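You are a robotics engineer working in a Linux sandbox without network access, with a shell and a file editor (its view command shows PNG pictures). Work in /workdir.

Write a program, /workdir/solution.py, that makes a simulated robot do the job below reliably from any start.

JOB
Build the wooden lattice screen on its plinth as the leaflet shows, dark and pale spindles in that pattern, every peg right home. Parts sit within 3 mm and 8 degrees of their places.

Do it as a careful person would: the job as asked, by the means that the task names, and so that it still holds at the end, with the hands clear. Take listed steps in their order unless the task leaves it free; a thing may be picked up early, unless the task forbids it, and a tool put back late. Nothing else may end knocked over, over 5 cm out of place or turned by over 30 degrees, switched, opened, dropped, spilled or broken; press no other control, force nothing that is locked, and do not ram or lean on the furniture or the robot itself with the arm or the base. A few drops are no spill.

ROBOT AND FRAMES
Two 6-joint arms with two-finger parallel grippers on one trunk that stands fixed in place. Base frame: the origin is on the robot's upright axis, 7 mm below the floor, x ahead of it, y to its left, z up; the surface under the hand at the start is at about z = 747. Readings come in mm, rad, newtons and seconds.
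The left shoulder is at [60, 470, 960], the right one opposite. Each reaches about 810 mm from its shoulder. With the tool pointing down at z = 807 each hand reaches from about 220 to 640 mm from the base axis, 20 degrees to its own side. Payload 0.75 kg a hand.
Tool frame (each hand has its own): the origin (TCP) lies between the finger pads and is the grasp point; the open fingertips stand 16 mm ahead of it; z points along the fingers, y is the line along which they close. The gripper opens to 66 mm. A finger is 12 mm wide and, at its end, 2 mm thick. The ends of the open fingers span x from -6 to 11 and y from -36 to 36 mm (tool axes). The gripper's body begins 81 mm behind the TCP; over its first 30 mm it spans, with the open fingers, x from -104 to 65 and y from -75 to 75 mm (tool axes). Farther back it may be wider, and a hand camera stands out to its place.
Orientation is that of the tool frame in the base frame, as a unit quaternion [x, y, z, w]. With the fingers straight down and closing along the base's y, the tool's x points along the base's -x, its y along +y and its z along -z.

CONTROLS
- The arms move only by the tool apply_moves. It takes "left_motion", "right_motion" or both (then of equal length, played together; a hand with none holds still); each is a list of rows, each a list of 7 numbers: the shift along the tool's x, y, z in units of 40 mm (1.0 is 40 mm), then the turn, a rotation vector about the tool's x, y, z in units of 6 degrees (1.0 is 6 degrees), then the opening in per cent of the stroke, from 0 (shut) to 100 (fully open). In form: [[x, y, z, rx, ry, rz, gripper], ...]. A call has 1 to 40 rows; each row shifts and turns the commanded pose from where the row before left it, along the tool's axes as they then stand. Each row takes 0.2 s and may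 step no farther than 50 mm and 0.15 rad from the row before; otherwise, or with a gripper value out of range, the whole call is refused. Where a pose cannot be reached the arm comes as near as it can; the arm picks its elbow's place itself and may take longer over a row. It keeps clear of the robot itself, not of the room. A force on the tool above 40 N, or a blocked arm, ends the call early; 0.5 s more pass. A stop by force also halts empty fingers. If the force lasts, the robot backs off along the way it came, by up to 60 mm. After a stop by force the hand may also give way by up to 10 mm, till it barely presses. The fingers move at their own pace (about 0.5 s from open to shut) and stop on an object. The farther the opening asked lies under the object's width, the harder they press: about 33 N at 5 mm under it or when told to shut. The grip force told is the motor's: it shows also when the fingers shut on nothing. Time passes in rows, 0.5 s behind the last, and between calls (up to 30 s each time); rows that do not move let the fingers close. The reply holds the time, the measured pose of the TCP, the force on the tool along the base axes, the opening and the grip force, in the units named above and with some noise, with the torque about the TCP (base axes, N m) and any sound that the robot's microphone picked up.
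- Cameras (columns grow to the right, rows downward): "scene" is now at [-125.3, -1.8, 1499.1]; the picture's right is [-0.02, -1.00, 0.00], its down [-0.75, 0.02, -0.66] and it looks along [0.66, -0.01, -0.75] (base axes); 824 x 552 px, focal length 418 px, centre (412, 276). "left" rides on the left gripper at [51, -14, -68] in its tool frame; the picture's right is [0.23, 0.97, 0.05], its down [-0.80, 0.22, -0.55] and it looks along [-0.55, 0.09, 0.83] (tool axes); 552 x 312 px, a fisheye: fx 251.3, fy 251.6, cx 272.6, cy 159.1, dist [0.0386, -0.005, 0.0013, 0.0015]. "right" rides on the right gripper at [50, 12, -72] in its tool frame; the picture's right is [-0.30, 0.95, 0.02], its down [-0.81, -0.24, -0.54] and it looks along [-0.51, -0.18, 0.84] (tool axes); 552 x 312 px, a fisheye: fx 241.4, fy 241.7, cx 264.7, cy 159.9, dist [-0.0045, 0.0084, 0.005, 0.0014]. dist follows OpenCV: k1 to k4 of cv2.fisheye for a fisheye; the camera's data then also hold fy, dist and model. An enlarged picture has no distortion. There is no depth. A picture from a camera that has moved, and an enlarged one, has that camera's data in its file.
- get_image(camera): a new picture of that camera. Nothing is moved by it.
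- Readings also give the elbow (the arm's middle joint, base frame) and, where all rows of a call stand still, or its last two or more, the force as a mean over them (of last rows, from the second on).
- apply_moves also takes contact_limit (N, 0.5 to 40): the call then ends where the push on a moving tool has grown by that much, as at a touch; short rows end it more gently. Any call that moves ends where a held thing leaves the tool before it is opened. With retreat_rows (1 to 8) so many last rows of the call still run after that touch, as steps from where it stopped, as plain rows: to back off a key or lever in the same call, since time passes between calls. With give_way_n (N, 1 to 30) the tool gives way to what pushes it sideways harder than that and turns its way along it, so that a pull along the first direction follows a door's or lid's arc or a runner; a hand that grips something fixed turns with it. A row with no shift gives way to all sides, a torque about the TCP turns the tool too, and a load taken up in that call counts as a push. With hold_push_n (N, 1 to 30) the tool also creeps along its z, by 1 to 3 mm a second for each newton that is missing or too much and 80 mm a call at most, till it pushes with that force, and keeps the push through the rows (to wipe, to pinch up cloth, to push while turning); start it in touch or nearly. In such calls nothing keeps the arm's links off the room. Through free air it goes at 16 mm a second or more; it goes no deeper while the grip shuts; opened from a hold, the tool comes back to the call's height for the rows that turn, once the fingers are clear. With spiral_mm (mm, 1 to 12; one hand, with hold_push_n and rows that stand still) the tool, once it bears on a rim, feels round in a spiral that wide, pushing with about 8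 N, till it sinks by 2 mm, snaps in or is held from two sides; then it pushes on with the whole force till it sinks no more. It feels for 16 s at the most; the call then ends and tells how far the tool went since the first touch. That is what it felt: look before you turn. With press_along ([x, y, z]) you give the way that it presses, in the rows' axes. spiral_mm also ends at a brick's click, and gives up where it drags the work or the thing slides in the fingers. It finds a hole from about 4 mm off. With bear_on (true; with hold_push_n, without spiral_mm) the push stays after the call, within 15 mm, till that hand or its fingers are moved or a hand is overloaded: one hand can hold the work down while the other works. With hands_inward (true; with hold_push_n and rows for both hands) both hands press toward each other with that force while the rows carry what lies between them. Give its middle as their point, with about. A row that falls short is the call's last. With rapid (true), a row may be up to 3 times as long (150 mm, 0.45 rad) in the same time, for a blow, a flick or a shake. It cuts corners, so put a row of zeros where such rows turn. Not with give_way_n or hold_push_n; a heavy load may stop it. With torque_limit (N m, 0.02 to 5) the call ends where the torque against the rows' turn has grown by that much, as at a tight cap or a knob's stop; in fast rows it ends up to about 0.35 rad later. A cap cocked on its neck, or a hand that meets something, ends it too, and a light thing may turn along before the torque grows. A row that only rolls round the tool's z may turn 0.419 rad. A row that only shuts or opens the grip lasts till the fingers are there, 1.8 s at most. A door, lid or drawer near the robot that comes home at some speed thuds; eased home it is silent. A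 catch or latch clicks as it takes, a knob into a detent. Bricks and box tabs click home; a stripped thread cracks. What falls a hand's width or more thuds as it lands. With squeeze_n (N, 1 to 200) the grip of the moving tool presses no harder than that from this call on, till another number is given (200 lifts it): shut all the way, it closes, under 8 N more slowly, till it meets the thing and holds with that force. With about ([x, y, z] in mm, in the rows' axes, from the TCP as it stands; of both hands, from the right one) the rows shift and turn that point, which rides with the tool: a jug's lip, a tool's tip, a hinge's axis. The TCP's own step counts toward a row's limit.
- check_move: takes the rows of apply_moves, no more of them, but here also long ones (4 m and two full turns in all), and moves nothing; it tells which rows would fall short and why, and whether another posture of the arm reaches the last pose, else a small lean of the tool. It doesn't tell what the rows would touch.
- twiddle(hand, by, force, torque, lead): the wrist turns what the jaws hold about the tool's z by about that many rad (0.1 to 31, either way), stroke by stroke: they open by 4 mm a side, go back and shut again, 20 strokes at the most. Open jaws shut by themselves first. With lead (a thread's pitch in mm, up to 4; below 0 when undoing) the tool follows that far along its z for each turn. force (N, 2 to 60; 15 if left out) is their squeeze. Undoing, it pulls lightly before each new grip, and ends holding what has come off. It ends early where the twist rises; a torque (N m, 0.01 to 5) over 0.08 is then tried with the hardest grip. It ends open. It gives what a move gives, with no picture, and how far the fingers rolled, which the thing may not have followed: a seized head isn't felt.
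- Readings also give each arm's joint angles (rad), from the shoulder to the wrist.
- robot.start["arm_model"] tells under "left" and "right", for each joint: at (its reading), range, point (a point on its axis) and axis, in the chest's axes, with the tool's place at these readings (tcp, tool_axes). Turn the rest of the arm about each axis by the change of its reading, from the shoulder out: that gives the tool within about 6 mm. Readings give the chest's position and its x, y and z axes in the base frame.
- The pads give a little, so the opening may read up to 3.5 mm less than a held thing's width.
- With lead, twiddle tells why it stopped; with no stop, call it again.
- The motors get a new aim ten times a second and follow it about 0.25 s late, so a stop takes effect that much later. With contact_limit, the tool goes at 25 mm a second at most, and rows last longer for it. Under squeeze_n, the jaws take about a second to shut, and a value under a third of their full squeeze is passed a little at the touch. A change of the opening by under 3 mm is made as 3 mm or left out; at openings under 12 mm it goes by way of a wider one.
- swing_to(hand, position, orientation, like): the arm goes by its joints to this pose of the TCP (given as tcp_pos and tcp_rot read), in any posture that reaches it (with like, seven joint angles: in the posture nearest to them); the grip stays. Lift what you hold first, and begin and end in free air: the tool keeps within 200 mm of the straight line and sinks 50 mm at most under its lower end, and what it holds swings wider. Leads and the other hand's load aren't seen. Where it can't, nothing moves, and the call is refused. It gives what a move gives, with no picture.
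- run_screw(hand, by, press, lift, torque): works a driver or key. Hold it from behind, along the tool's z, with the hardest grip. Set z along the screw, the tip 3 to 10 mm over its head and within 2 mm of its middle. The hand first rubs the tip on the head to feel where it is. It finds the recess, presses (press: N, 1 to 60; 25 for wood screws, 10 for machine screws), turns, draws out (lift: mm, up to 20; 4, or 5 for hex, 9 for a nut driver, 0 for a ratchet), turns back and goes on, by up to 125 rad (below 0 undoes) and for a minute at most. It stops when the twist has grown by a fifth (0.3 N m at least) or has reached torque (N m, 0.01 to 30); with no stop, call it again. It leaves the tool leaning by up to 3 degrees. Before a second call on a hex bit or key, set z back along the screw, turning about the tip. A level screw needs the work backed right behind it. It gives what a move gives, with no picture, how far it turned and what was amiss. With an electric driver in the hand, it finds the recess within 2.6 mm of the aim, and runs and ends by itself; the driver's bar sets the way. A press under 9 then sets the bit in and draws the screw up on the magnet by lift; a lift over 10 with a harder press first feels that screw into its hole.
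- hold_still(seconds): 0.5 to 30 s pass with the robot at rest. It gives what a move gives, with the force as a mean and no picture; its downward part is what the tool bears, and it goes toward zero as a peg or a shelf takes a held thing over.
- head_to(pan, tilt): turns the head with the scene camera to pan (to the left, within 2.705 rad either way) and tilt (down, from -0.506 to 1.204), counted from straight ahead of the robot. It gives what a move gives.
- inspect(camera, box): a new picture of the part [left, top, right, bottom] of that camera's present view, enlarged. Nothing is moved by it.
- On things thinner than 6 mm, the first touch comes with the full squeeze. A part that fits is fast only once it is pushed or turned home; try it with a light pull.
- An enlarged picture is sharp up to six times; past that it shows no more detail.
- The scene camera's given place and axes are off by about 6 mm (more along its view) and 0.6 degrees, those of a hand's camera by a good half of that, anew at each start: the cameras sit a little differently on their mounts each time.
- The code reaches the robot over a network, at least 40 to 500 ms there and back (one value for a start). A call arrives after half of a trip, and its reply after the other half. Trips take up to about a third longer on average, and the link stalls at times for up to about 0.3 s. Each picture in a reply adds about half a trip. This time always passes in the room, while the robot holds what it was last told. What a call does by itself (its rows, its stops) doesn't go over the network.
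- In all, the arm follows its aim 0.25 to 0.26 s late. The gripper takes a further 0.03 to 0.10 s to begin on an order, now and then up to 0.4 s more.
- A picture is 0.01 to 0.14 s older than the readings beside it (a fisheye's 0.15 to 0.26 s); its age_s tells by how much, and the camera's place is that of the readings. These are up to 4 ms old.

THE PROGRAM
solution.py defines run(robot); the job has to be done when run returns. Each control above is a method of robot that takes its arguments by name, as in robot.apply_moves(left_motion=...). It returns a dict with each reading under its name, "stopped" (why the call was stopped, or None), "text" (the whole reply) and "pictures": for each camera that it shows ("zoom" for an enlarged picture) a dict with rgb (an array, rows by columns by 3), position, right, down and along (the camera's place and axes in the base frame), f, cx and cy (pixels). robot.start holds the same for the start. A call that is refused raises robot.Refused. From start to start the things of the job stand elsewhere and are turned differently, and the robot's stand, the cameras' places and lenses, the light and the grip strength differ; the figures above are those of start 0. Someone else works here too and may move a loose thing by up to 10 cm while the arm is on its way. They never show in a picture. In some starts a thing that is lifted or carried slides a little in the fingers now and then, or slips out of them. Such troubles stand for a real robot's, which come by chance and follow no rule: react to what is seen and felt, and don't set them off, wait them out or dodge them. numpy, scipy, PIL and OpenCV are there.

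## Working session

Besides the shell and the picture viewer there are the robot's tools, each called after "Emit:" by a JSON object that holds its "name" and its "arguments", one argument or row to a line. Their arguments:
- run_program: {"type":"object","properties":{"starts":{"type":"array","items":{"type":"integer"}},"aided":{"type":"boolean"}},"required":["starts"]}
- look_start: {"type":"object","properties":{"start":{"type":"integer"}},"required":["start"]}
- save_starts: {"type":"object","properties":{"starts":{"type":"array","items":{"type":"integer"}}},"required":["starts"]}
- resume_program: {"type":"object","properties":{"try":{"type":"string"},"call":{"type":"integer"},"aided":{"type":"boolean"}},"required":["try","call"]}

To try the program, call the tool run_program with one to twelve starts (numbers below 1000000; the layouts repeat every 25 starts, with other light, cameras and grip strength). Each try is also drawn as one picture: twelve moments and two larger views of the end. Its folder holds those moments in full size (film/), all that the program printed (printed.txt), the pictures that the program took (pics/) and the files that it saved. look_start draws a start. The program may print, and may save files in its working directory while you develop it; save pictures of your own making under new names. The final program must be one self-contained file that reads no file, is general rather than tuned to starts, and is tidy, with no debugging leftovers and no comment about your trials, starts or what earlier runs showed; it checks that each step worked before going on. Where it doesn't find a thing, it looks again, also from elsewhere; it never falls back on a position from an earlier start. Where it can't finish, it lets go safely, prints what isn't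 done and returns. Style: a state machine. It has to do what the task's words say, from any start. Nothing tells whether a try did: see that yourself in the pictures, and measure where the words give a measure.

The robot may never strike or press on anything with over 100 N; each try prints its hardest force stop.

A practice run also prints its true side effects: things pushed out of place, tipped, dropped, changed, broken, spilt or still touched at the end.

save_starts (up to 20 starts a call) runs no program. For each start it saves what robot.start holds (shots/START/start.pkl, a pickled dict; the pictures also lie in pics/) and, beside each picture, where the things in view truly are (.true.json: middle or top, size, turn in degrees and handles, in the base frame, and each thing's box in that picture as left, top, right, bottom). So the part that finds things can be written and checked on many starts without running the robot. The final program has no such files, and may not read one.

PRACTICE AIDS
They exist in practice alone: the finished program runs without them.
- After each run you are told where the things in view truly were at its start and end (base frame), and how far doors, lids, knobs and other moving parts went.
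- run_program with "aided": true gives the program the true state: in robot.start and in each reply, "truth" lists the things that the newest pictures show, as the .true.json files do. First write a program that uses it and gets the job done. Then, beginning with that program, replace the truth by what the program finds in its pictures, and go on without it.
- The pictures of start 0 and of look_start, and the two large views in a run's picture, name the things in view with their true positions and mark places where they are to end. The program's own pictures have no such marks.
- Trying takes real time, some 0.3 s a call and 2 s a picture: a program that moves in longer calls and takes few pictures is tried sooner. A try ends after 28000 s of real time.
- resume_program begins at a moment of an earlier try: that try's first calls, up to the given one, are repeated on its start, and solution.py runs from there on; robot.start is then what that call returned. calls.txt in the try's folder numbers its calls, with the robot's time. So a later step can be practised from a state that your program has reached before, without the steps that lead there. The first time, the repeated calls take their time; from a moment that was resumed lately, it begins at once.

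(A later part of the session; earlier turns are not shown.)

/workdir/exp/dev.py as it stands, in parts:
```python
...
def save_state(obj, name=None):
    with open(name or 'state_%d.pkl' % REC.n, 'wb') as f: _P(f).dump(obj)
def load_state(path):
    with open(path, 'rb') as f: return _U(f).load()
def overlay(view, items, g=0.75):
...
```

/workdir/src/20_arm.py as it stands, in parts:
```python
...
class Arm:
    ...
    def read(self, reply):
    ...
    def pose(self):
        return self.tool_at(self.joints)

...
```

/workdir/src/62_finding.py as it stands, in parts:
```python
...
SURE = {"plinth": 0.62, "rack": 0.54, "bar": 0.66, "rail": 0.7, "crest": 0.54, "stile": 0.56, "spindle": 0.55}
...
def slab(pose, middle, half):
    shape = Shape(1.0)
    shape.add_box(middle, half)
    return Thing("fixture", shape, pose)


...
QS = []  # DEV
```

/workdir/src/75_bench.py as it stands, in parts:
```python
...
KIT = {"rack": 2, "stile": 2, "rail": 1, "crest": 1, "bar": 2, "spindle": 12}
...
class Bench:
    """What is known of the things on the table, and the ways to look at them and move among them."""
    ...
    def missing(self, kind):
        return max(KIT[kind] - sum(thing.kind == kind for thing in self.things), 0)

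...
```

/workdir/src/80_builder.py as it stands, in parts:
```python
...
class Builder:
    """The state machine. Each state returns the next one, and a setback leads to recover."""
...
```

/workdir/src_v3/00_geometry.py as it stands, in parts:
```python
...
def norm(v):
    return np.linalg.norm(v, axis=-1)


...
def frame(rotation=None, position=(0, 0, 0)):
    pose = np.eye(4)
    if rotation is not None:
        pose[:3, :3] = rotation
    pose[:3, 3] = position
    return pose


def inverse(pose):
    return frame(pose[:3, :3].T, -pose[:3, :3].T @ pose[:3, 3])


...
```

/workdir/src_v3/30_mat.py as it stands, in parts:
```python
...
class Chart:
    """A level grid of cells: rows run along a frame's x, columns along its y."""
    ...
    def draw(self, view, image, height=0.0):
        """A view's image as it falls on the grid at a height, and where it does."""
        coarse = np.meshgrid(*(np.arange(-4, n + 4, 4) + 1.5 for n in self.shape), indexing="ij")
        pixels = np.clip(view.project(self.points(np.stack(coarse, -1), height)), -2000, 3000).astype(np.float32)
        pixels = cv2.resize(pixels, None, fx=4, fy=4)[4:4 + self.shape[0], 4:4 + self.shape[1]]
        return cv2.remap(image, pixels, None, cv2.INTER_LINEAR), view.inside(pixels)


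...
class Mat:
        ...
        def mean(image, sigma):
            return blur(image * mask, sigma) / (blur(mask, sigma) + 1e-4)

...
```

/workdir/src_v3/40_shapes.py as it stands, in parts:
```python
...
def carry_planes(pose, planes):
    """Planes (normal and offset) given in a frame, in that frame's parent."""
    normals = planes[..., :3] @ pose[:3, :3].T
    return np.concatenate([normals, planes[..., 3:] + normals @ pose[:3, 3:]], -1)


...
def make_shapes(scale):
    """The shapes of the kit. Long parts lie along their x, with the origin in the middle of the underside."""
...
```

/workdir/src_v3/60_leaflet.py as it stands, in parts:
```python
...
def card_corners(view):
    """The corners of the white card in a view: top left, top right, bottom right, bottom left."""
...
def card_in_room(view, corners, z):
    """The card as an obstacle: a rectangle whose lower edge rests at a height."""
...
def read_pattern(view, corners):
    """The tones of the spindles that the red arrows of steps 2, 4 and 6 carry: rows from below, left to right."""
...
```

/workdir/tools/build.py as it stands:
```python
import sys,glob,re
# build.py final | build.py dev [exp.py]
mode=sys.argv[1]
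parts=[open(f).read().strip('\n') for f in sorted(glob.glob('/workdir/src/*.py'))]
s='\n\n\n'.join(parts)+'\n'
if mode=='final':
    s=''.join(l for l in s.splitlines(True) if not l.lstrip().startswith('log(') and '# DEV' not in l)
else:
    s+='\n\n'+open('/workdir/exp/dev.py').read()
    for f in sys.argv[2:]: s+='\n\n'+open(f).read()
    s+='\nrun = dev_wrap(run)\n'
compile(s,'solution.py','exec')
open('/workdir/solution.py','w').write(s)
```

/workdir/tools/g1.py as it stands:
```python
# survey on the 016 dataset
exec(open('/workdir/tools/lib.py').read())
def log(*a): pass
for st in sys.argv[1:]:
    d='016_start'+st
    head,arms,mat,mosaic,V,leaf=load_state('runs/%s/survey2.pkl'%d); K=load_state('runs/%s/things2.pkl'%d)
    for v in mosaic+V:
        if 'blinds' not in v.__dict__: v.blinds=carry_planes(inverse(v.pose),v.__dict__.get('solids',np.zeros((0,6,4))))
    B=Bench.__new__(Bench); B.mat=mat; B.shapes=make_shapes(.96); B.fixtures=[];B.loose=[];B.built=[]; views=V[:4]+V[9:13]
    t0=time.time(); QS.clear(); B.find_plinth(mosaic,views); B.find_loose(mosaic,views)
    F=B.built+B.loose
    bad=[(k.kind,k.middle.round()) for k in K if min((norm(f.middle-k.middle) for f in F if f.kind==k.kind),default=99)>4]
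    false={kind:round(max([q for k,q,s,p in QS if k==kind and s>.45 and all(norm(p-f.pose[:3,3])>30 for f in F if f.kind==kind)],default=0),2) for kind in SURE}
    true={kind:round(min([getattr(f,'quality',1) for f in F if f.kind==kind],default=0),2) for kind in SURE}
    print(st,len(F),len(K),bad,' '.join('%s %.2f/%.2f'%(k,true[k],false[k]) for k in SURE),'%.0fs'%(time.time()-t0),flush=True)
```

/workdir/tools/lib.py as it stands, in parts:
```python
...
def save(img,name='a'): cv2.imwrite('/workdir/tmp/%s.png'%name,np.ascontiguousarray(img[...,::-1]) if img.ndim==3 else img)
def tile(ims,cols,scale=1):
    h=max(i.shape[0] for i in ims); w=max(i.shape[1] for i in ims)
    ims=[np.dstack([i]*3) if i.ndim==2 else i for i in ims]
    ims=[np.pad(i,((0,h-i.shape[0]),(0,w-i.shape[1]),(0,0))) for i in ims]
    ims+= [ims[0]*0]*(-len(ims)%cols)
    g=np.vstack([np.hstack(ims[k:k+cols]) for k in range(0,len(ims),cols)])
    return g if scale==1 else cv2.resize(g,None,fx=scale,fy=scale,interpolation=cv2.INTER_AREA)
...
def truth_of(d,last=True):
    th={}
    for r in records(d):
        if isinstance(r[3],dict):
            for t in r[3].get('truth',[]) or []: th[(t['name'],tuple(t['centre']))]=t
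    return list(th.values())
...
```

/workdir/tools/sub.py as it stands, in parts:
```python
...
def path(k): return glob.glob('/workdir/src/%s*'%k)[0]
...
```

View /workdir/tmp/a.png

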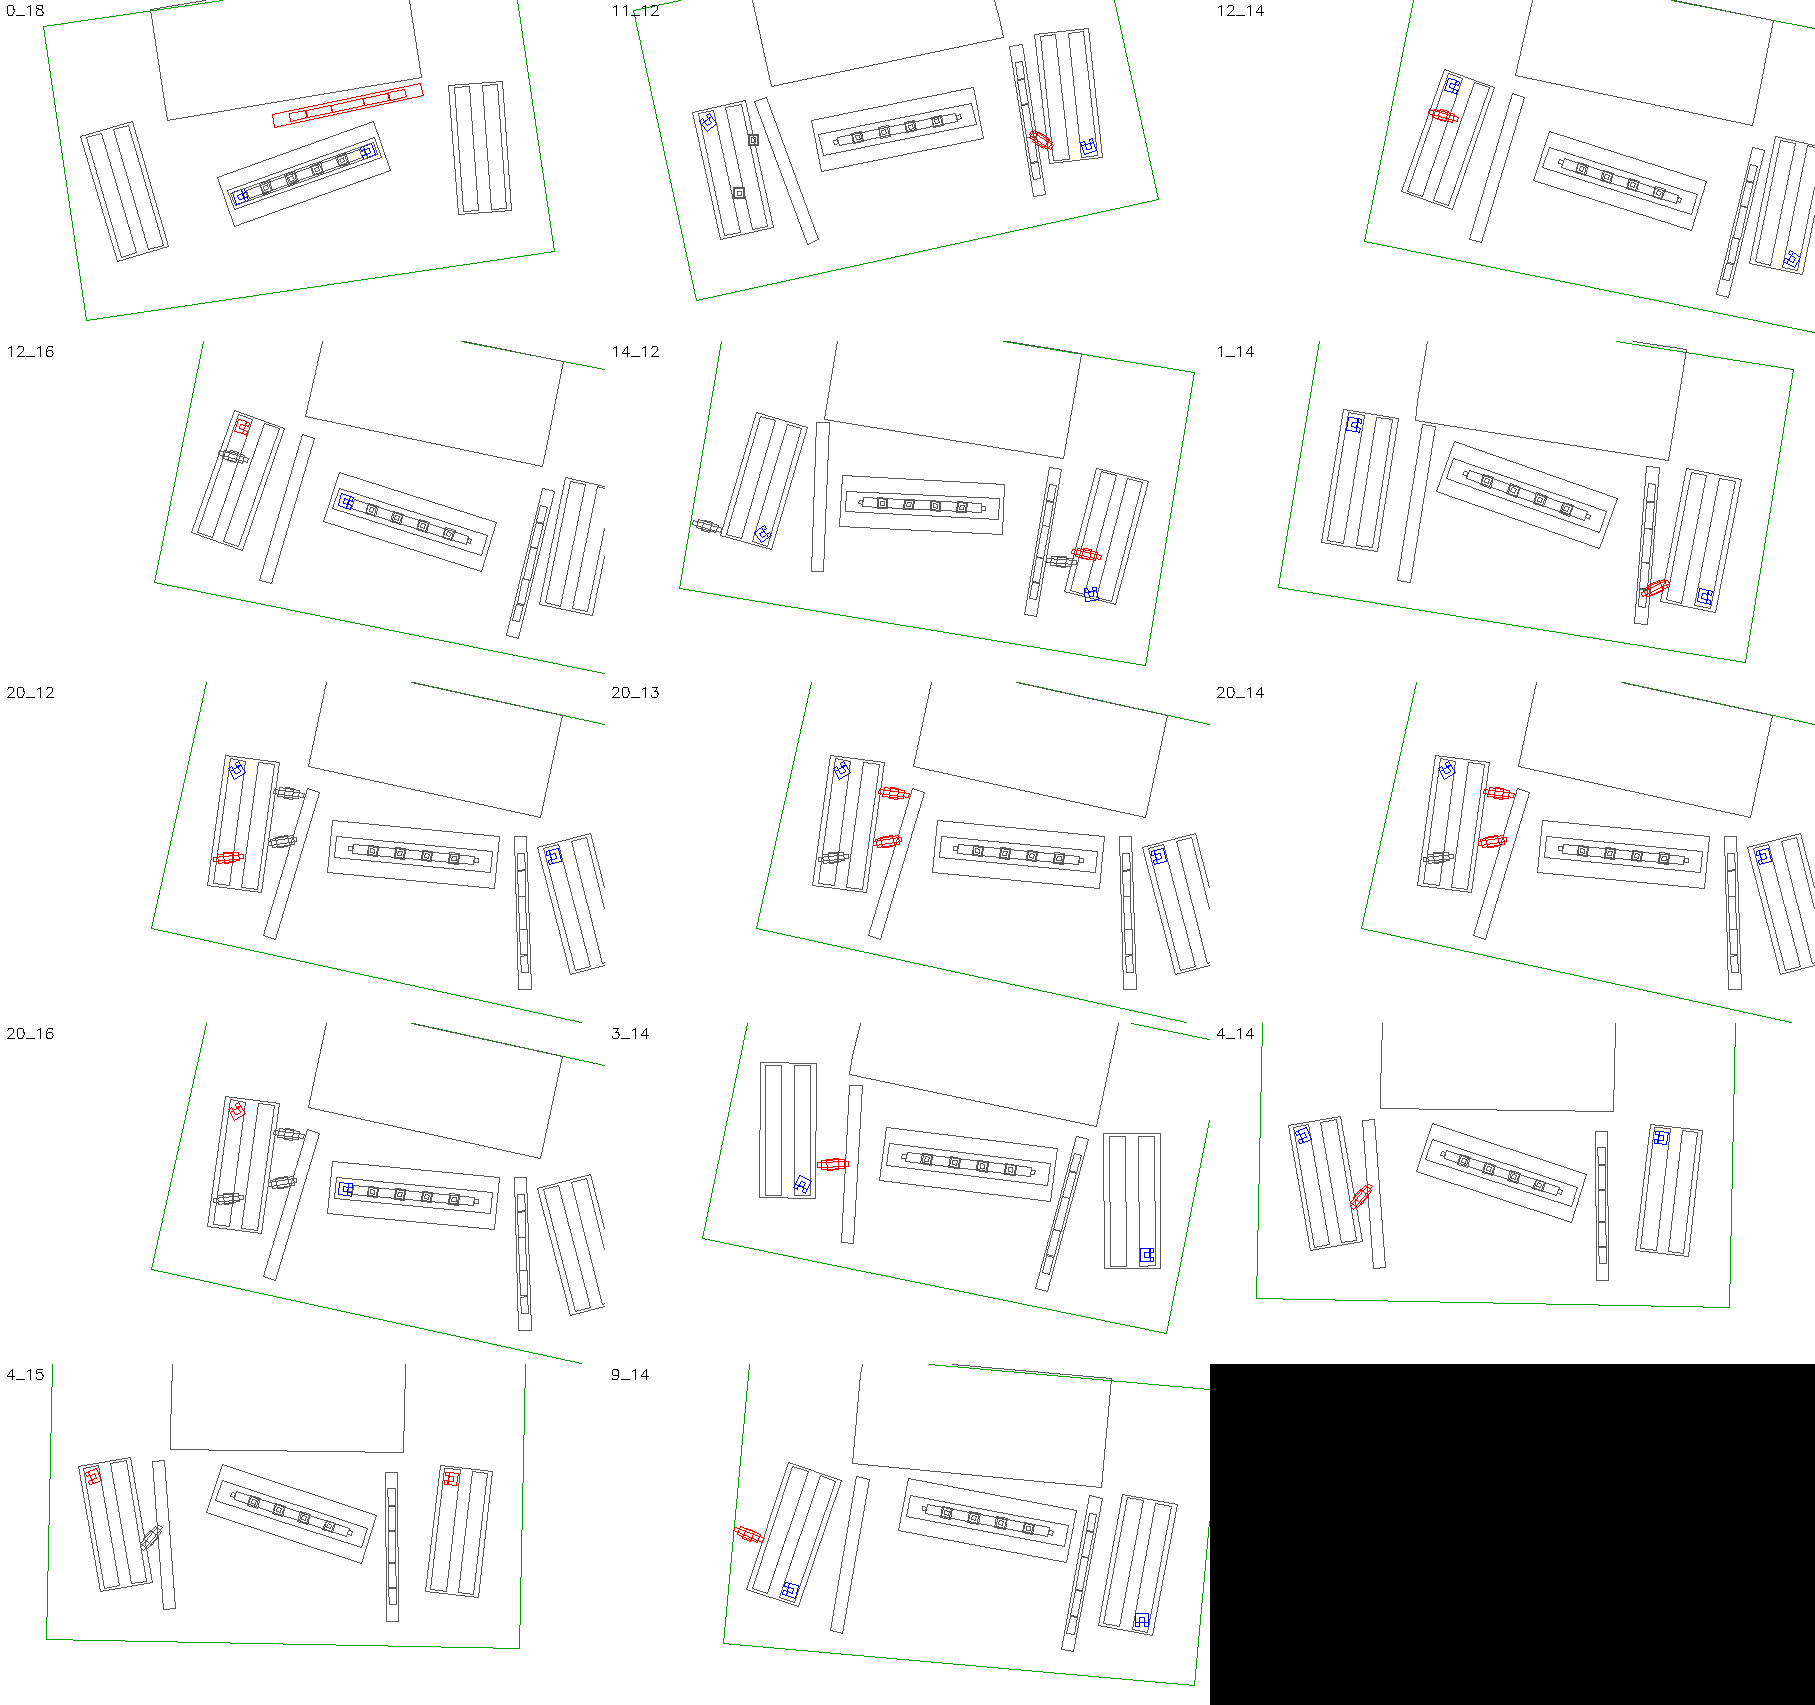

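```bash
cd /workdir
cat > exp/s1.py <<'EOF'
def survey(self):
    bench = self.bench
    mosaic = bench.mosaic(bench.mat.pose)
    save_state((self, mosaic), 'survey.pkl')
    raise SystemExit
Builder.survey = survey
EOF
python3 tools/build.py dev exp/s1.py
```

```text
(no output)
```

Emit:
{"name": "run_program", "arguments": {
  "starts": [2,6,8,10,13,15,16,18,19,21,22,23],
  "aided": true
}}

```text
start 2: the program ran to its end; ended at 106 s after 83 calls; force stops 0; side effects: none; picture: runs/024_start2/film.png
truly, at the start (base frame, mm): screen plinth middle [476.0, -135.0, 760.0], turned -92.0 degrees; grooved stile middle [404.0, 206.0, 854.0], turned 71.0 degrees; grooved stile middle [340.0, -452.0, 854.0], turned 117.0 degrees; dark spindle middle [308.0, -343.0, 758.0], turned -47.0 degrees; pale spindle middle [383.0, 273.0, 777.0], turned -143.0 degrees; pale spindle middle [569.0, 179.0, 782.0], turned -15.0 degrees; dark spindle middle [368.0, -506.0, 777.0], turned -167.0 degrees; turned bar middle [300.0, -224.0, 758.0], turned -98.0 degrees; pale spindle middle [253.0, -431.0, 777.0], turned 138.0 degrees; dark spindle middle [291.0, 140.0, 777.0], turned -116.0 degrees; dark spindle middle [423.0, -349.0, 777.0], turned -45.0 degrees; pale spindle middle [497.0, 231.0, 785.0], turned -75.0 degrees; turned bar middle [348.0, -120.0, 758.0], turned -78.0 degrees; dark spindle middle [409.0, -433.0, 782.0], turned -91.0 degrees; pale spindle middle [446.0, 132.0, 777.0], turned 160.0 degrees; pale spindle middle [437.0, -541.0, 777.0], turned 156.0 degrees
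truly, at the end (base frame, mm): screen plinth middle [476.0, -135.0, 760.0], turned -92.0 degrees; grooved stile middle [404.0, 206.0, 854.0], turned 71.0 degrees; grooved stile middle [340.0, -452.0, 854.0], turned 117.0 degrees; dark spindle middle [308.0, -343.0, 758.0], turned -47.0 degrees; pale spindle middle [383.0, 273.0, 777.0], turned -143.0 degrees; pale spindle middle [569.0, 179.0, 782.0], turned -15.0 degrees; dark spindle middle [368.0, -506.0, 777.0], turned -167.0 degrees; turned bar middle [300.0, -224.0, 758.0], turned -98.0 degrees; pale spindle middle [253.0, -431.0, 777.0], turned 138.0 degrees; dark spindle middle [291.0, 140.0, 777.0], turned -116.0 degrees; dark spindle middle [423.0, -349.0, 777.0], turned -45.0 degrees; pale spindle middle [497.0, 231.0, 785.0], turned -75.0 degrees; turned bar middle [348.0, -120.0, 758.0], turned -78.0 degrees; dark spindle middle [409.0, -433.0, 782.0], turned -91.0 degrees; pale spindle middle [446.0, 132.0, 777.0], turned 160.0 degrees; pale spindle middle [437.0, -541.0, 777.0], turned 156.0 degrees

start 6: the program ran to its end; ended at 101 s after 82 calls; force stops 0; side effects: none; picture: runs/024_start6/film.png
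truly, at the start (base frame, mm): screen plinth middle [512.0, 55.0, 765.0], turned -89.0 degrees; grooved stile middle [360.0, 297.0, 855.0], turned 108.0 degrees; grooved stile middle [480.0, -313.0, 855.0], turned -74.0 degrees; dark spindle middle [379.0, -291.0, 781.0], turned -127.0 degrees; pale spindle middle [318.0, 405.0, 763.0], turned -86.0 degrees; pale spindle middle [487.0, 340.0, 789.0], turned 108.0 degrees; dark spindle middle [594.0, -225.0, 789.0], turned 106.0 degrees; turned bar middle [318.0, -75.0, 763.0], turned -67.0 degrees; pale spindle middle [400.0, -344.0, 781.0], turned 22.0 degrees; dark spindle middle [311.0, 297.0, 781.0], turned 137.0 degrees; dark spindle middle [524.0, -217.0, 781.0], turned -65.0 degrees; pale spindle middle [384.0, 415.0, 763.0], turned 18.0 degrees; turned bar middle [372.0, 62.0, 763.0], turned 106.0 degrees; dark spindle middle [584.0, -184.0, 766.0], turned 17.0 degrees; pale spindle middle [471.0, 389.0, 789.0], turned -64.0 degrees; pale spindle middle [587.0, -371.0, 781.0], turned 2.0 degrees
truly, at the end (base frame, mm): screen plinth middle [512.0, 55.0, 765.0], turned -89.0 degrees; grooved stile middle [360.0, 297.0, 855.0], turned 108.0 degrees; grooved stile middle [480.0, -313.0, 855.0], turned -74.0 degrees; dark spindle middle [379.0, -291.0, 781.0], turned -127.0 degrees; pale spindle middle [318.0, 405.0, 763.0], turned -86.0 degrees; pale spindle middle [487.0, 340.0, 789.0], turned 108.0 degrees; dark spindle middle [594.0, -225.0, 789.0], turned 106.0 degrees; turned bar middle [318.0, -75.0, 763.0], turned -67.0 degrees; pale spindle middle [400.0, -344.0, 781.0], turned 22.0 degrees; dark spindle middle [311.0, 297.0, 781.0], turned 137.0 degrees; dark spindle middle [524.0, -217.0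, 781.0], turned -65.0 degrees; pale spindle middle [384.0, 415.0, 763.0], turned 18.0 degrees; turned bar middle [372.0, 62.0, 763.0], turned 106.0 degrees; dark spindle middle [584.0, -184.0, 766.0], turned 17.0 degrees; pale spindle middle [471.0, 389.0, 789.0], turned -64.0 degrees; pale spindle middle [587.0, -371.0, 781.0], turned 2.0 degrees

start 8: the program ran to its end; ended at 100 s after 83 calls; force stops 0; side effects: none; picture: runs/024_start8/film.png
truly, at the start (base frame, mm): screen plinth middle [559.0, 45.0, 758.0], turned -97.0 degrees; grooved stile middle [396.0, 317.0, 852.0], turned 77.0 degrees; grooved stile middle [481.0, -301.0, 852.0], turned 139.0 degrees; dark spindle middle [432.0, -269.0, 775.0], turned 36.0 degrees; pale spindle middle [372.0, 341.0, 780.0], turned -9.0 degrees; pale spindle middle [441.0, 442.0, 775.0], turned 110.0 degrees; dark spindle middle [523.0, -369.0, 775.0], turned 136.0 degrees; turned bar middle [338.0, 36.0, 756.0], turned -74.0 degrees; pale spindle middle [382.0, -298.0, 775.0], turned 48.0 degrees; dark spindle middle [617.0, 434.0, 756.0], turned 14.0 degrees; dark spindle middle [480.0, -215.0, 775.0], turned 57.0 degrees; pale spindle middle [475.0, 372.0, 783.0], turned 91.0 degrees; turned bar middle [415.0, 8.0, 756.0], turned -70.0 degrees; dark spindle middle [559.0, -285.0, 783.0], turned 125.0 degrees; pale spindle middle [535.0, 373.0, 783.0], turned 91.0 degrees; pale spindle middle [589.0, -343.0, 775.0], turned 22.0 degrees
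truly, at the end (base frame, mm): screen plinth middle [559.0, 45.0, 758.0], turned -97.0 degrees; grooved stile middle [396.0, 317.0, 852.0], turned 77.0 degrees; grooved stile middle [481.0, -301.0, 852.0], turned 139.0 degrees; dark spindle middle [432.0, -269.0, 775.0], turned 36.0 degrees; pale spindle middle [372.0, 341.0, 780.0], turned -9.0 degrees; pale spindle middle [441.0, 442.0, 775.0], turned 110.0 degrees; dark spindle middle [523.0, -369.0, 775.0], turned 136.0 degrees; turned bar middle [338.0, 36.0, 756.0], turned -74.0 degrees; pale spindle middle [382.0, -298.0, 775.0], turned 48.0 degrees; dark spindle middle [617.0, 434.0, 756.0], turned 14.0 degrees; dark spindle middle [480.0, -215.0, 775.0], turned 57.0 degrees; pale spindle middle [475.0, 372.0, 783.0], turned 91.0 degrees; turned bar middle [415.0, 8.0, 756.0], turned -70.0 degrees; dark spindle middle [559.0, -285.0, 783.0], turned 125.0 degrees; pale spindle middle [535.0, 373.0, 783.0], turned 91.0 degrees; pale spindle middle [589.0, -343.0, 775.0], turned 22.0 degrees

start 10: the program ran to its end; ended at 134 s after 83 calls; force stops 0; side effects: none; picture: runs/024_start10/film.png
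truly, at the start (base frame, mm): screen plinth middle [532.0, 62.0, 755.0], turned -83.0 degrees; grooved stile middle [346.0, 345.0, 845.0], turned 49.0 degrees; grooved stile middle [523.0, -305.0, 845.0], turned 84.0 degrees; dark spindle middle [426.0, -254.0, 771.0], turned -97.0 degrees; pale spindle middle [264.0, 351.0, 771.0], turned -68.0 degrees; pale spindle middle [475.0, 327.0, 776.0], turned 39.0 degrees; turned bar middle [326.0, 54.0, 753.0], turned -90.0 degrees; pale spindle middle [496.0, -338.0, 771.0], turned -32.0 degrees; dark spindle middle [499.0, 404.0, 770.0], turned -179.0 degrees; dark spindle middle [613.0, -221.0, 776.0], turned 61.0 degrees; pale spindle middle [421.0, 400.0, 779.0], turned 92.0 degrees; turned bar middle [407.0, 50.0, 753.0], turned 98.0 degrees; dark spindle middle [538.0, -264.0, 776.0], turned -170.0 degrees; pale spindle middle [449.0, 459.0, 753.0], turned -174.0 degrees; pale spindle middle [662.0, -320.0, 771.0], turned -160.0 degrees; dark spindle middle [538.0, 447.0, 754.0], turned 149.0 degrees
truly, at the end (base frame, mm): screen plinth middle [532.0, 62.0, 755.0], turned -83.0 degrees; grooved stile middle [346.0, 345.0, 845.0], turned 49.0 degrees; grooved stile middle [523.0, -305.0, 845.0], turned 84.0 degrees; dark spindle middle [426.0, -254.0, 771.0], turned -97.0 degrees; pale spindle middle [264.0, 351.0, 771.0], turned -68.0 degrees; pale spindle middle [475.0, 327.0, 776.0], turned 39.0 degrees; dark spindle middle [557.0, -327.0, 771.0], turned 53.0 degrees; turned bar middle [326.0, 54.0, 753.0], turned -90.0 degrees; pale spindle middle [496.0, -338.0, 771.0], turned -32.0 degrees; dark spindle middle [499.0, 404.0, 770.0], turned -179.0 degrees; dark spindle middle [613.0, -221.0, 776.0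], turned 61.0 degrees; pale spindle middle [421.0, 400.0, 779.0], turned 92.0 degrees; turned bar middle [407.0, 50.0, 753.0], turned 98.0 degrees; dark spindle middle [538.0, -264.0, 776.0], turned -170.0 degrees; pale spindle middle [449.0, 459.0, 753.0], turned -174.0 degrees; pale spindle middle [662.0, -320.0, 771.0], turned -160.0 degrees

start 13: the program ran to its end; ended at 101 s after 80 calls; force stops 0; side effects: none; picture: runs/024_start13/film.png
truly, at the start (base frame, mm): screen plinth middle [496.0, -4.0, 762.0], turned -82.0 degrees; grooved stile middle [403.0, 259.0, 856.0], turned -119.0 degrees; grooved stile middle [384.0, -377.0, 856.0], turned -86.0 degrees; dark spindle middle [583.0, -363.0, 787.0], turned 94.0 degrees; pale spindle middle [464.0, -371.0, 787.0], turned 171.0 degrees; pale spindle middle [456.0, 359.0, 779.0], turned 173.0 degrees; dark spindle middle [450.0, -431.0, 779.0], turned 102.0 degrees; turned bar middle [334.0, -68.0, 760.0], turned 90.0 degrees; pale spindle middle [548.0, -341.0, 784.0], turned 102.0 degrees; dark spindle middle [601.0, 281.0, 787.0], turned -159.0 degrees; dark spindle middle [454.0, -276.0, 779.0], turned -109.0 degrees; pale spindle middle [612.0, 238.0, 779.0], turned -128.0 degrees; turned bar middle [393.0, -13.0, 760.0], turned 91.0 degrees; dark spindle middle [595.0, 334.0, 787.0], turned -168.0 degrees; pale spindle middle [550.0, 304.0, 784.0], turned -113.0 degrees; pale spindle middle [585.0, -415.0, 779.0], turned -145.0 degrees
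truly, at the end (base frame, mm): screen plinth middle [496.0, -4.0, 762.0], turned -82.0 degrees; grooved stile middle [403.0, 259.0, 856.0], turned -119.0 degrees; grooved stile middle [384.0, -377.0, 856.0], turned -86.0 degrees; dark spindle middle [583.0, -363.0, 787.0], turned 94.0 degrees; pale spindle middle [464.0, -371.0, 787.0], turned 171.0 degrees; pale spindle middle [456.0, 359.0, 779.0], turned 173.0 degrees; dark spindle middle [450.0, -431.0, 779.0], turned 102.0 degrees; turned bar middle [334.0, -68.0, 760.0], turned 90.0 degrees; pale spindle middle [548.0, -341.0, 784.0], turned 102.0 degrees; dark spindle middle [601.0, 281.0, 787.0], turned -159.0 degrees; dark spindle middle [454.0, -276.0, 779.0], turned -109.0 degrees; pale spindle middle [612.0, 238.0, 779.0], turned -128.0 degrees; turned bar middle [393.0, -13.0, 760.0], turned 91.0 degrees; dark spindle middle [595.0, 334.0, 787.0], turned -168.0 degrees; pale spindle middle [550.0, 304.0, 784.0], turned -113.0 degrees; pale spindle middle [585.0, -415.0, 779.0], turned -145.0 degrees

start 15: the program ran to its end; ended at 97 s after 81 calls; force stops 0; side effects: none; picture: runs/024_start15/film.png
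truly, at the start (base frame, mm): screen plinth middle [458.0, -45.0, 766.0], turned -105.0 degrees; grooved stile middle [565.0, 282.0, 856.0], turned -98.0 degrees; grooved stile middle [354.0, -359.0, 856.0], turned -109.0 degrees; dark spindle middle [322.0, -323.0, 782.0], turned 122.0 degrees; pale spindle middle [342.0, 361.0, 764.0], turned -153.0 degrees; pale spindle middle [403.0, 393.0, 772.0], turned 128.0 degrees; dark spindle middle [418.0, -428.0, 782.0], turned -36.0 degrees; turned bar middle [303.0, -48.0, 764.0], turned 79.0 degrees; pale spindle middle [550.0, -370.0, 790.0], turned 71.0 degrees; dark spindle middle [357.0, 289.0, 787.0], turned -25.0 degrees; dark spindle middle [493.0, -429.0, 787.0], turned -175.0 degrees; pale spindle middle [495.0, 199.0, 771.0], turned 140.0 degrees; turned bar middle [360.0, -63.0, 764.0], turned 73.0 degrees; dark spindle middle [505.0, -302.0, 782.0], turned 19.0 degrees; pale spindle middle [426.0, 251.0, 790.0], turned -98.0 degrees; pale spindle middle [387.0, -292.0, 787.0], turned -5.0 degrees
truly, at the end (base frame, mm): screen plinth middle [458.0, -45.0, 766.0], turned -105.0 degrees; grooved stile middle [565.0, 282.0, 856.0], turned -98.0 degrees; grooved stile middle [354.0, -359.0, 856.0], turned -109.0 degrees; dark spindle middle [322.0, -323.0, 782.0], turned 122.0 degrees; pale spindle middle [342.0, 361.0, 764.0], turned -153.0 degrees; pale spindle middle [403.0, 393.0, 772.0], turned 128.0 degrees; dark spindle middle [418.0, -428.0, 782.0], turned -36.0 degrees; turned bar middle [303.0, -48.0, 764.0], turned 79.0 degrees; pale spindle middle [550.0, -370.0, 790.0], turned 71.0 degrees; dark spindle middle [357.0, 289.0, 787.0], turned -25.0 degrees; dark spindle middle [493.0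, -429.0, 787.0], turned -175.0 degrees; pale spindle middle [495.0, 199.0, 771.0], turned 140.0 degrees; turned bar middle [360.0, -63.0, 764.0], turned 73.0 degrees; dark spindle middle [505.0, -302.0, 782.0], turned 19.0 degrees; pale spindle middle [426.0, 251.0, 790.0], turned -98.0 degrees; pale spindle middle [387.0, -292.0, 787.0], turned -5.0 degrees

start 16: the program ran to its end; ended at 120 s after 81 calls; force stops 0; side effects: none; picture: runs/024_start16/film.png
truly, at the start (base frame, mm): screen plinth middle [540.0, 21.0, 769.0], turned -79.0 degrees; grooved stile middle [371.0, 289.0, 862.0], turned 13.0 degrees; grooved stile middle [585.0, -253.0, 862.0], turned 147.0 degrees; dark spindle middle [387.0, -268.0, 793.0], turned -86.0 degrees; pale spindle middle [261.0, 329.0, 785.0], turned -140.0 degrees; pale spindle middle [387.0, 418.0, 785.0], turned 27.0 degrees; dark spindle middle [448.0, -292.0, 790.0], turned 114.0 degrees; turned bar middle [299.0, 4.0, 767.0], turned 104.0 degrees; pale spindle middle [296.0, -303.0, 785.0], turned 52.0 degrees; dark spindle middle [558.0, 426.0, 767.0], turned -175.0 degrees; dark spindle middle [445.0, -228.0, 785.0], turned 122.0 degrees; pale spindle middle [444.0, 350.0, 793.0], turned 10.0 degrees; turned bar middle [363.0, 57.0, 767.0], turned 90.0 degrees; dark spindle middle [506.0, -259.0, 793.0], turned -86.0 degrees; pale spindle middle [493.0, 413.0, 767.0], turned 6.0 degrees; pale spindle middle [476.0, -352.0, 785.0], turned -81.0 degrees
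truly, at the end (base frame, mm): screen plinth middle [540.0, 21.0, 769.0], turned -79.0 degrees; grooved stile middle [371.0, 289.0, 862.0], turned 13.0 degrees; grooved stile middle [585.0, -253.0, 862.0], turned 147.0 degrees; dark spindle middle [387.0, -268.0, 793.0], turned -86.0 degrees; pale spindle middle [261.0, 329.0, 785.0], turned -140.0 degrees; pale spindle middle [387.0, 418.0, 785.0], turned 27.0 degrees; dark spindle middle [448.0, -292.0, 790.0], turned 114.0 degrees; turned bar middle [299.0, 4.0, 767.0], turned 104.0 degrees; pale spindle middle [296.0, -303.0, 785.0], turned 52.0 degrees; dark spindle middle [558.0, 426.0, 767.0], turned -175.0 degrees; dark spindle middle [445.0, -228.0, 785.0], turned 122.0 degrees; pale spindle middle [444.0, 350.0, 793.0], turned 10.0 degrees; turned bar middle [363.0, 57.0, 767.0], turned 90.0 degrees; dark spindle middle [506.0, -259.0, 793.0], turned -86.0 degrees; pale spindle middle [493.0, 413.0, 767.0], turned 6.0 degrees; pale spindle middle [476.0, -352.0, 785.0], turned -81.0 degrees

start 18: the program ran to its end; ended at 123 s after 82 calls; force stops 0; side effects: none; picture: runs/024_start18/film.png
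truly, at the start (base frame, mm): screen plinth middle [422.0, 95.0, 762.0], turned -73.0 degrees; grooved stile middle [298.0, 371.0, 855.0], turned 112.0 degrees; grooved stile middle [315.0, -231.0, 855.0], turned -88.0 degrees; dark spindle middle [272.0, -226.0, 779.0], turned 117.0 degrees; pale spindle middle [232.0, 445.0, 779.0], turned 177.0 degrees; pale spindle middle [343.0, 516.0, 779.0], turned 178.0 degrees; dark spindle middle [353.0, -322.0, 779.0], turned -112.0 degrees; turned bar middle [253.0, 83.0, 760.0], turned -86.0 degrees; pale spindle middle [287.0, -336.0, 779.0], turned 62.0 degrees; dark spindle middle [457.0, 488.0, 760.0], turned 3.0 degrees; dark spindle middle [452.0, -215.0, 784.0], turned 156.0 degrees; pale spindle middle [337.0, 397.0, 784.0], turned -32.0 degrees; turned bar middle [308.0, 102.0, 760.0], turned -81.0 degrees; dark spindle middle [391.0, -262.0, 784.0], turned 54.0 degrees; pale spindle middle [351.0, 323.0, 768.0], turned -173.0 degrees; pale spindle middle [360.0, -204.0, 784.0], turned 35.0 degrees
truly, at the end (base frame, mm): screen plinth middle [422.0, 95.0, 762.0], turned -73.0 degrees; grooved stile middle [298.0, 371.0, 855.0], turned 112.0 degrees; grooved stile middle [315.0, -231.0, 855.0], turned -88.0 degrees; dark spindle middle [272.0, -226.0, 779.0], turned 117.0 degrees; pale spindle middle [232.0, 445.0, 779.0], turned 177.0 degrees; pale spindle middle [343.0, 516.0, 779.0], turned 178.0 degrees; dark spindle middle [353.0, -322.0, 779.0], turned -112.0 degrees; turned bar middle [253.0, 83.0, 760.0], turned -86.0 degrees; pale spindle middle [287.0, -336.0, 779.0], turned 62.0 degrees; dark spindle middle [457.0, 488.0, 760.0], turned 3.0 degrees; dark spindle middle [452.0, -215.0,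 784.0], turned 156.0 degrees; pale spindle middle [337.0, 397.0, 784.0], turned -32.0 degrees; turned bar middle [308.0, 102.0, 760.0], turned -81.0 degrees; dark spindle middle [391.0, -262.0, 784.0], turned 54.0 degrees; pale spindle middle [351.0, 323.0, 768.0], turned -173.0 degrees; pale spindle middle [360.0, -204.0, 784.0], turned 35.0 degrees

start 19: the program ran to its end; ended at 92 s after 81 calls; force stops 0; side effects: none; picture: runs/024_start19/film.png
truly, at the start (base frame, mm): screen plinth middle [403.0, -109.0, 760.0], turned -96.0 degrees; grooved stile middle [302.0, 198.0, 852.0], turned 94.0 degrees; grooved stile middle [288.0, -425.0, 852.0], turned -110.0 degrees; dark spindle middle [297.0, -265.0, 776.0], turned -131.0 degrees; pale spindle middle [270.0, 255.0, 776.0], turned 136.0 degrees; pale spindle middle [369.0, -445.0, 784.0], turned -137.0 degrees; dark spindle middle [414.0, -339.0, 758.0], turned -179.0 degrees; turned bar middle [231.0, -70.0, 758.0], turned 95.0 degrees; pale spindle middle [452.0, -414.0, 781.0], turned 109.0 degrees; dark spindle middle [236.0, 208.0, 776.0], turned 125.0 degrees; dark spindle middle [351.0, -355.0, 776.0], turned 153.0 degrees; pale spindle middle [435.0, 118.0, 776.0], turned -159.0 degrees; turned bar middle [283.0, -102.0, 758.0], turned 88.0 degrees; dark spindle middle [439.0, 196.0, 784.0], turned 12.0 degrees; pale spindle middle [368.0, 125.0, 776.0], turned -36.0 degrees; pale spindle middle [353.0, -417.0, 781.0], turned 179.0 degrees
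truly, at the end (base frame, mm): screen plinth middle [403.0, -109.0, 760.0], turned -96.0 degrees; grooved stile middle [302.0, 198.0, 852.0], turned 94.0 degrees; grooved stile middle [288.0, -425.0, 852.0], turned -110.0 degrees; dark spindle middle [297.0, -265.0, 776.0], turned -131.0 degrees; pale spindle middle [270.0, 255.0, 776.0], turned 136.0 degrees; pale spindle middle [369.0, -445.0, 784.0], turned -137.0 degrees; dark spindle middle [414.0, -339.0, 758.0], turned -179.0 degrees; turned bar middle [231.0, -70.0, 758.0], turned 95.0 degrees; pale spindle middle [452.0, -414.0, 781.0], turned 109.0 degrees; dark spindle middle [236.0, 208.0, 776.0], turned 125.0 degrees; dark spindle middle [351.0, -355.0, 776.0], turned 153.0 degrees; pale spindle middle [435.0, 118.0, 776.0], turned -159.0 degrees; turned bar middle [283.0, -102.0, 758.0], turned 88.0 degrees; dark spindle middle [439.0, 196.0, 784.0], turned 12.0 degrees; pale spindle middle [368.0, 125.0, 776.0], turned -36.0 degrees; pale spindle middle [353.0, -417.0, 781.0], turned 179.0 degrees

start 21: the program ran to its end; ended at 102 s after 79 calls; force stops 0; side effects: none; picture: runs/024_start21/film.png
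truly, at the start (base frame, mm): screen plinth middle [485.0, -10.0, 762.0], turned -102.0 degrees; grooved stile middle [393.0, 242.0, 854.0], turned -29.0 degrees; grooved stile middle [411.0, -375.0, 854.0], turned -78.0 degrees; dark spindle middle [595.0, -309.0, 783.0], turned -13.0 degrees; pale spindle middle [402.0, 406.0, 778.0], turned -95.0 degrees; pale spindle middle [525.0, 278.0, 786.0], turned 166.0 degrees; dark spindle middle [531.0, -320.0, 783.0], turned -177.0 degrees; turned bar middle [314.0, -11.0, 760.0], turned -89.0 degrees; pale spindle middle [427.0, -424.0, 778.0], turned -89.0 degrees; dark spindle middle [341.0, 285.0, 778.0], turned -117.0 degrees; dark spindle middle [556.0, -401.0, 760.0], turned 12.0 degrees; pale spindle middle [559.0, 245.0, 778.0], turned 133.0 degrees; turned bar middle [275.0, -268.0, 760.0], turned -91.0 degrees; dark spindle middle [487.0, -359.0, 786.0], turned -53.0 degrees; pale spindle middle [511.0, 329.0, 786.0], turned 161.0 degrees; pale spindle middle [483.0, -416.0, 778.0], turned -11.0 degrees
truly, at the end (base frame, mm): screen plinth middle [485.0, -10.0, 762.0], turned -102.0 degrees; grooved stile middle [393.0, 242.0, 854.0], turned -29.0 degrees; grooved stile middle [411.0, -375.0, 854.0], turned -78.0 degrees; dark spindle middle [595.0, -309.0, 783.0], turned -13.0 degrees; pale spindle middle [402.0, 406.0, 778.0], turned -95.0 degrees; pale spindle middle [525.0, 278.0, 786.0], turned 166.0 degrees; dark spindle middle [531.0, -320.0, 783.0], turned -177.0 degrees; turned bar middle [314.0, -11.0, 760.0], turned -89.0 degrees; pale spindle middle [427.0, -424.0, 778.0], turned -89.0 degrees; dark spindle middle [341.0, 285.0, 778.0], turned -117.0 degrees; dark spindle middle [556.0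, -401.0, 760.0], turned 12.0 degrees; pale spindle middle [559.0, 245.0, 778.0], turned 133.0 degrees; turned bar middle [275.0, -268.0, 760.0], turned -91.0 degrees; dark spindle middle [487.0, -359.0, 786.0], turned -53.0 degrees; pale spindle middle [511.0, 329.0, 786.0], turned 161.0 degrees; pale spindle middle [483.0, -416.0, 778.0], turned -11.0 degrees

start 22: the program ran to its end; ended at 97 s after 81 calls; force stops 0; side effects: none; picture: runs/024_start22/film.png
truly, at the start (base frame, mm): screen plinth middle [470.0, -12.0, 764.0], turned 97.0 degrees; grooved stile middle [525.0, 302.0, 853.0], turned -89.0 degrees; grooved stile middle [363.0, -373.0, 853.0], turned -87.0 degrees; dark spindle middle [336.0, -293.0, 780.0], turned 106.0 degrees; pale spindle middle [250.0, 306.0, 780.0], turned 170.0 degrees; pale spindle middle [342.0, 356.0, 780.0], turned -56.0 degrees; dark spindle middle [547.0, -322.0, 778.0], turned 164.0 degrees; turned bar middle [275.0, -33.0, 762.0], turned 91.0 degrees; pale spindle middle [381.0, -456.0, 780.0], turned 20.0 degrees; dark spindle middle [294.0, 242.0, 780.0], turned 45.0 degrees; dark spindle middle [422.0, -273.0, 774.0], turned 36.0 degrees; pale spindle middle [475.0, 213.0, 780.0], turned -117.0 degrees; turned bar middle [336.0, -54.0, 762.0], turned 85.0 degrees; dark spindle middle [439.0, -369.0, 787.0], turned 93.0 degrees; pale spindle middle [390.0, 213.0, 780.0], turned 54.0 degrees; pale spindle middle [457.0, -407.0, 780.0], turned -179.0 degrees
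truly, at the end (base frame, mm): screen plinth middle [470.0, -12.0, 764.0], turned 97.0 degrees; grooved stile middle [525.0, 302.0, 853.0], turned -89.0 degrees; grooved stile middle [363.0, -373.0, 853.0], turned -87.0 degrees; dark spindle middle [336.0, -293.0, 780.0], turned 106.0 degrees; pale spindle middle [250.0, 306.0, 780.0], turned 170.0 degrees; pale spindle middle [342.0, 356.0, 780.0], turned -56.0 degrees; dark spindle middle [547.0, -322.0, 778.0], turned 164.0 degrees; turned bar middle [275.0, -33.0, 762.0], turned 91.0 degrees; pale spindle middle [381.0, -456.0, 780.0], turned 20.0 degrees; dark spindle middle [294.0, 242.0, 780.0], turned 45.0 degrees; dark spindle middle [422.0, -273.0, 774.0], turned 36.0 degrees; pale spindle middle [475.0, 213.0, 780.0], turned -117.0 degrees; turned bar middle [336.0, -54.0, 762.0], turned 85.0 degrees; dark spindle middle [439.0, -369.0, 787.0], turned 93.0 degrees; pale spindle middle [390.0, 213.0, 780.0], turned 54.0 degrees; pale spindle middle [457.0, -407.0, 780.0], turned -179.0 degrees

start 23: the program ran to its end; ended at 139 s after 84 calls; force stops 0; side effects: none; picture: runs/024_start23/film.png
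truly, at the start (base frame, mm): screen plinth middle [458.0, 39.0, 760.0], turned -63.0 degrees; grooved stile middle [308.0, 306.0, 853.0], turned -166.0 degrees; grooved stile middle [451.0, -302.0, 853.0], turned -85.0 degrees; dark spindle middle [465.0, -213.0, 777.0], turned 54.0 degrees; pale spindle middle [502.0, 342.0, 785.0], turned 101.0 degrees; pale spindle middle [443.0, 331.0, 785.0], turned 101.0 degrees; dark spindle middle [544.0, -331.0, 777.0], turned 85.0 degrees; turned bar middle [327.0, 18.0, 758.0], turned 110.0 degrees; pale spindle middle [451.0, -380.0, 777.0], turned -147.0 degrees; dark spindle middle [338.0, 280.0, 777.0], turned 42.0 degrees; dark spindle middle [589.0, -290.0, 785.0], turned 95.0 degrees; pale spindle middle [552.0, 319.0, 777.0], turned 130.0 degrees; turned bar middle [373.0, 6.0, 758.0], turned 105.0 degrees; dark spindle middle [576.0, -190.0, 777.0], turned 157.0 degrees; pale spindle middle [429.0, 406.0, 782.0], turned -150.0 degrees; pale spindle middle [474.0, -298.0, 775.0], turned 6.0 degrees
truly, at the end (base frame, mm): screen plinth middle [458.0, 39.0, 760.0], turned -63.0 degrees; grooved stile middle [308.0, 306.0, 853.0], turned -166.0 degrees; grooved stile middle [451.0, -302.0, 853.0], turned -85.0 degrees; dark spindle middle [465.0, -213.0, 777.0], turned 54.0 degrees; pale spindle middle [502.0, 342.0, 785.0], turned 101.0 degrees; pale spindle middle [443.0, 331.0, 785.0], turned 101.0 degrees; dark spindle middle [544.0, -331.0, 777.0], turned 85.0 degrees; turned bar middle [327.0, 18.0, 758.0], turned 110.0 degrees; pale spindle middle [451.0, -380.0, 777.0], turned -147.0 degrees; dark spindle middle [338.0, 280.0, 777.0], turned 42.0 degrees; dark spindle middle [589.0, -290.0, 785.0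], turned 95.0 degrees; pale spindle middle [552.0, 319.0, 777.0], turned 130.0 degrees; turned bar middle [373.0, 6.0, 758.0], turned 105.0 degrees; dark spindle middle [576.0, -190.0, 777.0], turned 157.0 degrees; pale spindle middle [429.0, 406.0, 782.0], turned -150.0 degrees; pale spindle middle [474.0, -298.0, 775.0], turned 6.0 degrees
```

```bash
cd /workdir && mkdir -p ds && cat > tools/d1.py <<'EOF'
# unified dataset: ds/V{n}.pkl = (builder before survey, mosaic); ds/L{n}.pkl = builder after survey
exec(open('/workdir/tools/lib.py').read())
def log(*a): pass
for st in sys.argv[1:]:
    d=[os.path.basename(x) for x in glob.glob('runs/016_start'+st)+glob.glob('runs/024_start'+st)][0]
    if d.startswith('016'):
        head,arms,mat,mosaic,V,leaf=load_state('runs/%s/survey2.pkl'%d)
        for v in mosaic+V:
            if 'blinds' not in v.__dict__: v.blinds=carry_planes(inverse(v.pose),v.__dict__.get('solids',np.zeros((0,6,4))))
        B=Bench.__new__(Bench); B.mat=mat; B.arms=arms; B.head=head; B.plinth=None; B.shapes=make_shapes(.96); B.loose=[]; B.places=[]; pose=mat.pose
        B.fixtures=[slab(pose, (0, 0, -55), (900, 1200, 50)), slab(frame(), (-20, 0, 740), (200, 600, 95)),slab(pose, (0, -700, 0), (400, 200, 60)), slab(pose, (0, 700, 0), (400, 200, 60))]
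        b=Builder.__new__(Builder); b.bench=B; b.setbacks=0; b.shunned=[]; b.views=V[:4]+V[9:13]
        for v in leaf:
            c=card_corners(v)
            if c is not None and read_pattern(v,c): b.pattern=read_pattern(v,c); B.fixtures.append(card_in_room(v,c,mat.z)); break
    else: b,mosaic=load_state('runs/%s/survey.pkl'%d); B=b.bench
    save_state((b,mosaic),'ds/V%s.pkl'%st)
    t0=time.time(); QS.clear(); B.mosaic=lambda p:mosaic; b.survey(); del B.mosaic; save_state(b,'ds/L%s.pkl'%st)
    F=B.built+B.loose; T=truth_of(d)
    A=np.array([t.middle for t in F if t.kind in('plinth','stile')]); C=np.array([min((t['centre'] for t in T),key=lambda c:norm(a-c)) for a in A])
    M=cv2.estimateAffinePartial2D(np.float32(C[:,:2]),np.float32(A[:,:2]),method=cv2.LMEDS)[0]
    for t in T: t['p']=np.r_[M@np.r_[t['centre'][:2],1],t['centre'][2]+(A-C)[:,2].mean()]
    bad=[(t['name'],t['centre']) for t in T for f in [min(F,key=lambda f:norm(f.middle-t['p']))] if norm(f.middle-t['p'])>4 or (f.tone and f.tone[0]!=t['name'][0])]
    false={kind:round(max([q for k,q,s,p in QS if k==kind and s>.45 and all(norm(p-f.pose[:3,3])>30 for f in F if f.kind==kind)],default=0),2) for kind in SURE}
    true={kind:round(min([getattr(f,'quality',1) for f in F if f.kind==kind],default=0),2) for kind in SURE}; true['plinth']=max(q for k,q,s,p in QS if k=='plinth')
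    print(st,len(F),{k:B.missing(k) for k in KIT if B.missing(k)},bad,' '.join('%s %d/%d'%(k[:3],100*true[k],100*false[k]) for k in SURE if k!='stile'),'%.0fs'%(time.time()-t0),flush=True)
EOF
(python3 tools/d1.py 0 1 2 3 4 5 6 7 8 9 10 11 > tmp/g1a.txt 2>&1 &) ; timeout 575 python3 tools/d1.py 12 13 14 15 16 17 18 19 20 21 22 23 > tmp/g1b.txt 2>&1;  cat tmp/g1a.txt tmp/g1b.txt; grep -h "located\|SETB\|STOP" runs/024*/out.txt | awk '{printf "%s ", $4"/"$6}'
```

```text
0 21 {} [] pli 82/54 rac 71/33 bar 83/47 rai 88/60 cre 68/38 spi 53/44 60s
1 21 {} [] pli 82/59 rac 79/49 bar 81/46 rai 88/68 cre 68/39 spi 56/0 29s
2 20 {'spindle': 1} [('pale spindle', [569.0, 179.0, 782.0])] pli 84/56 rac 68/38 bar 82/65 rai 85/56 cre 74/40 spi 53/46 78s
3 21 {} [] pli 81/59 rac 77/46 bar 81/52 rai 83/53 cre 66/41 spi 60/48 35s
4 20 {'spindle': 1} [('dark spindle', [370.0, -255.0, 768.0])] pli 81/60 rac 79/44 bar 82/46 rai 84/48 cre 66/38 spi 53/49 99s
5 21 {} [] pli 83/57 rac 72/38 bar 83/45 rai 87/56 cre 74/38 spi 62/44 32s
6 21 {} [] pli 82/54 rac 68/41 bar 81/45 rai 86/56 cre 74/40 spi 60/47 34s
7 21 {} [] pli 81/60 rac 76/47 bar 81/47 rai 85/64 cre 65/40 spi 54/46 108s
8 21 {} [] pli 81/56 rac 71/47 bar 79/45 rai 84/56 cre 68/38 spi 60/44 29s
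9 21 {} [] pli 77/59 rac 75/45 bar 80/45 rai 81/54 cre 66/38 spi 56/50 33s
12 20 {'bar': 1} [('turned bar', [246.0, -318.0, 766.0]), ('turned bar', [313.0, -193.0, 766.0])] pli 80/50 rac 70/40 bar 79/43 rai 81/51 cre 71/37 spi 56/44 34s
13 20 {'rail': 1} [] pli 83/51 rac 67/41 bar 82/44 rai 0/57 cre 67/40 spi 64/45 63s
14 21 {} [] pli 84/59 rac 66/47 bar 82/54 rai 85/61 cre 65/44 spi 56/44 27s
15 21 {} [] pli 82/60 rac 76/39 bar 78/45 rai 86/51 cre 71/39 spi 57/50 30s
16 21 {} [] pli 81/55 rac 66/40 bar 82/47 rai 88/51 cre 75/41 spi 56/46 58s
17 21 {} [] pli 83/62 rac 73/44 bar 84/43 rai 88/52 cre 68/40 spi 62/45 33s
18 21 {} [] pli 84/55 rac 76/51 bar 79/45 rai 86/54 cre 66/40 spi 60/44 40s
19 20 {'crest': 1} [] pli 86/52 rac 72/38 bar 79/44 rai 87/54 cre 0/39 spi 56/46 31s
20 21 {} [] pli 80/56 rac 70/37 bar 81/47 rai 80/57 cre 70/38 spi 56/0 28s
21 19 {'spindle': 2} [('pale spindle', [427.0, -424.0, 778.0]), ('pale spindle', [483.0, -416.0, 778.0])] pli 82/65 rac 67/34 bar 80/48 rai 86/59 cre 66/38 spi 57/45 83s
22 21 {} [] pli 83/59 rac 75/37 bar 83/44 rai 96/56 cre 75/37 spi 61/48 39s
23 20 {'spindle': 1} [('pale spindle', [474.0, -298.0, 775.0])] pli 78/56 rac 64/40 bar 78/46 rai 82/59 cre 71/39 spi 55/47 83s
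8/8 18/18 18/18 8/8 18/18 18/18 8/8 18/18 18/18 6/8 18/18 18/18 8/8 18/18 18/18 8/8 17/18 17/18 8/8 18/18 18/18 8/8 17/17 17/17 8/8 18/18 18/18 8/8 18/18 18/18 8/8 18/18 18/18 8/8 18/18 18/18 
```

```bash
cd /workdir && cat > tools/d2.py <<'EOF'
exec(open('/workdir/tools/lib.py').read())
ims=[]
for st in sys.argv[1:]:
    _,mosaic=load_state('ds/V%s.pkl'%st); B=load_state('ds/L%s.pkl'%st).bench
    ch=Chart(B.mat.pose,-B.mat.HALF-[70,50],B.mat.HALF+[-80,50],1.5); out=np.zeros((*ch.shape,3),np.uint8)
    for v in mosaic:
        im,m=ch.draw(v,overlay(v,[(t.shape,t.pose) for t in B.loose+B.built if t.kind!='spindle'])); out[m]=im[m]
    ims.append(out[::-1,::-1])
save(tile(ims,2))
EOF
python3 tools/d2.py 12 13 19 0; cat tmp/g1a.txt | tail -2
```

```text
9 21 {} [] pli 77/59 rac 75/45 bar 80/45 rai 81/54 cre 66/38 spi 56/50 33s
10 21 {} [] pli 82/56 rac 73/41 bar 82/51 rai 94/62 cre 76/38 spi 59/47 32s
```

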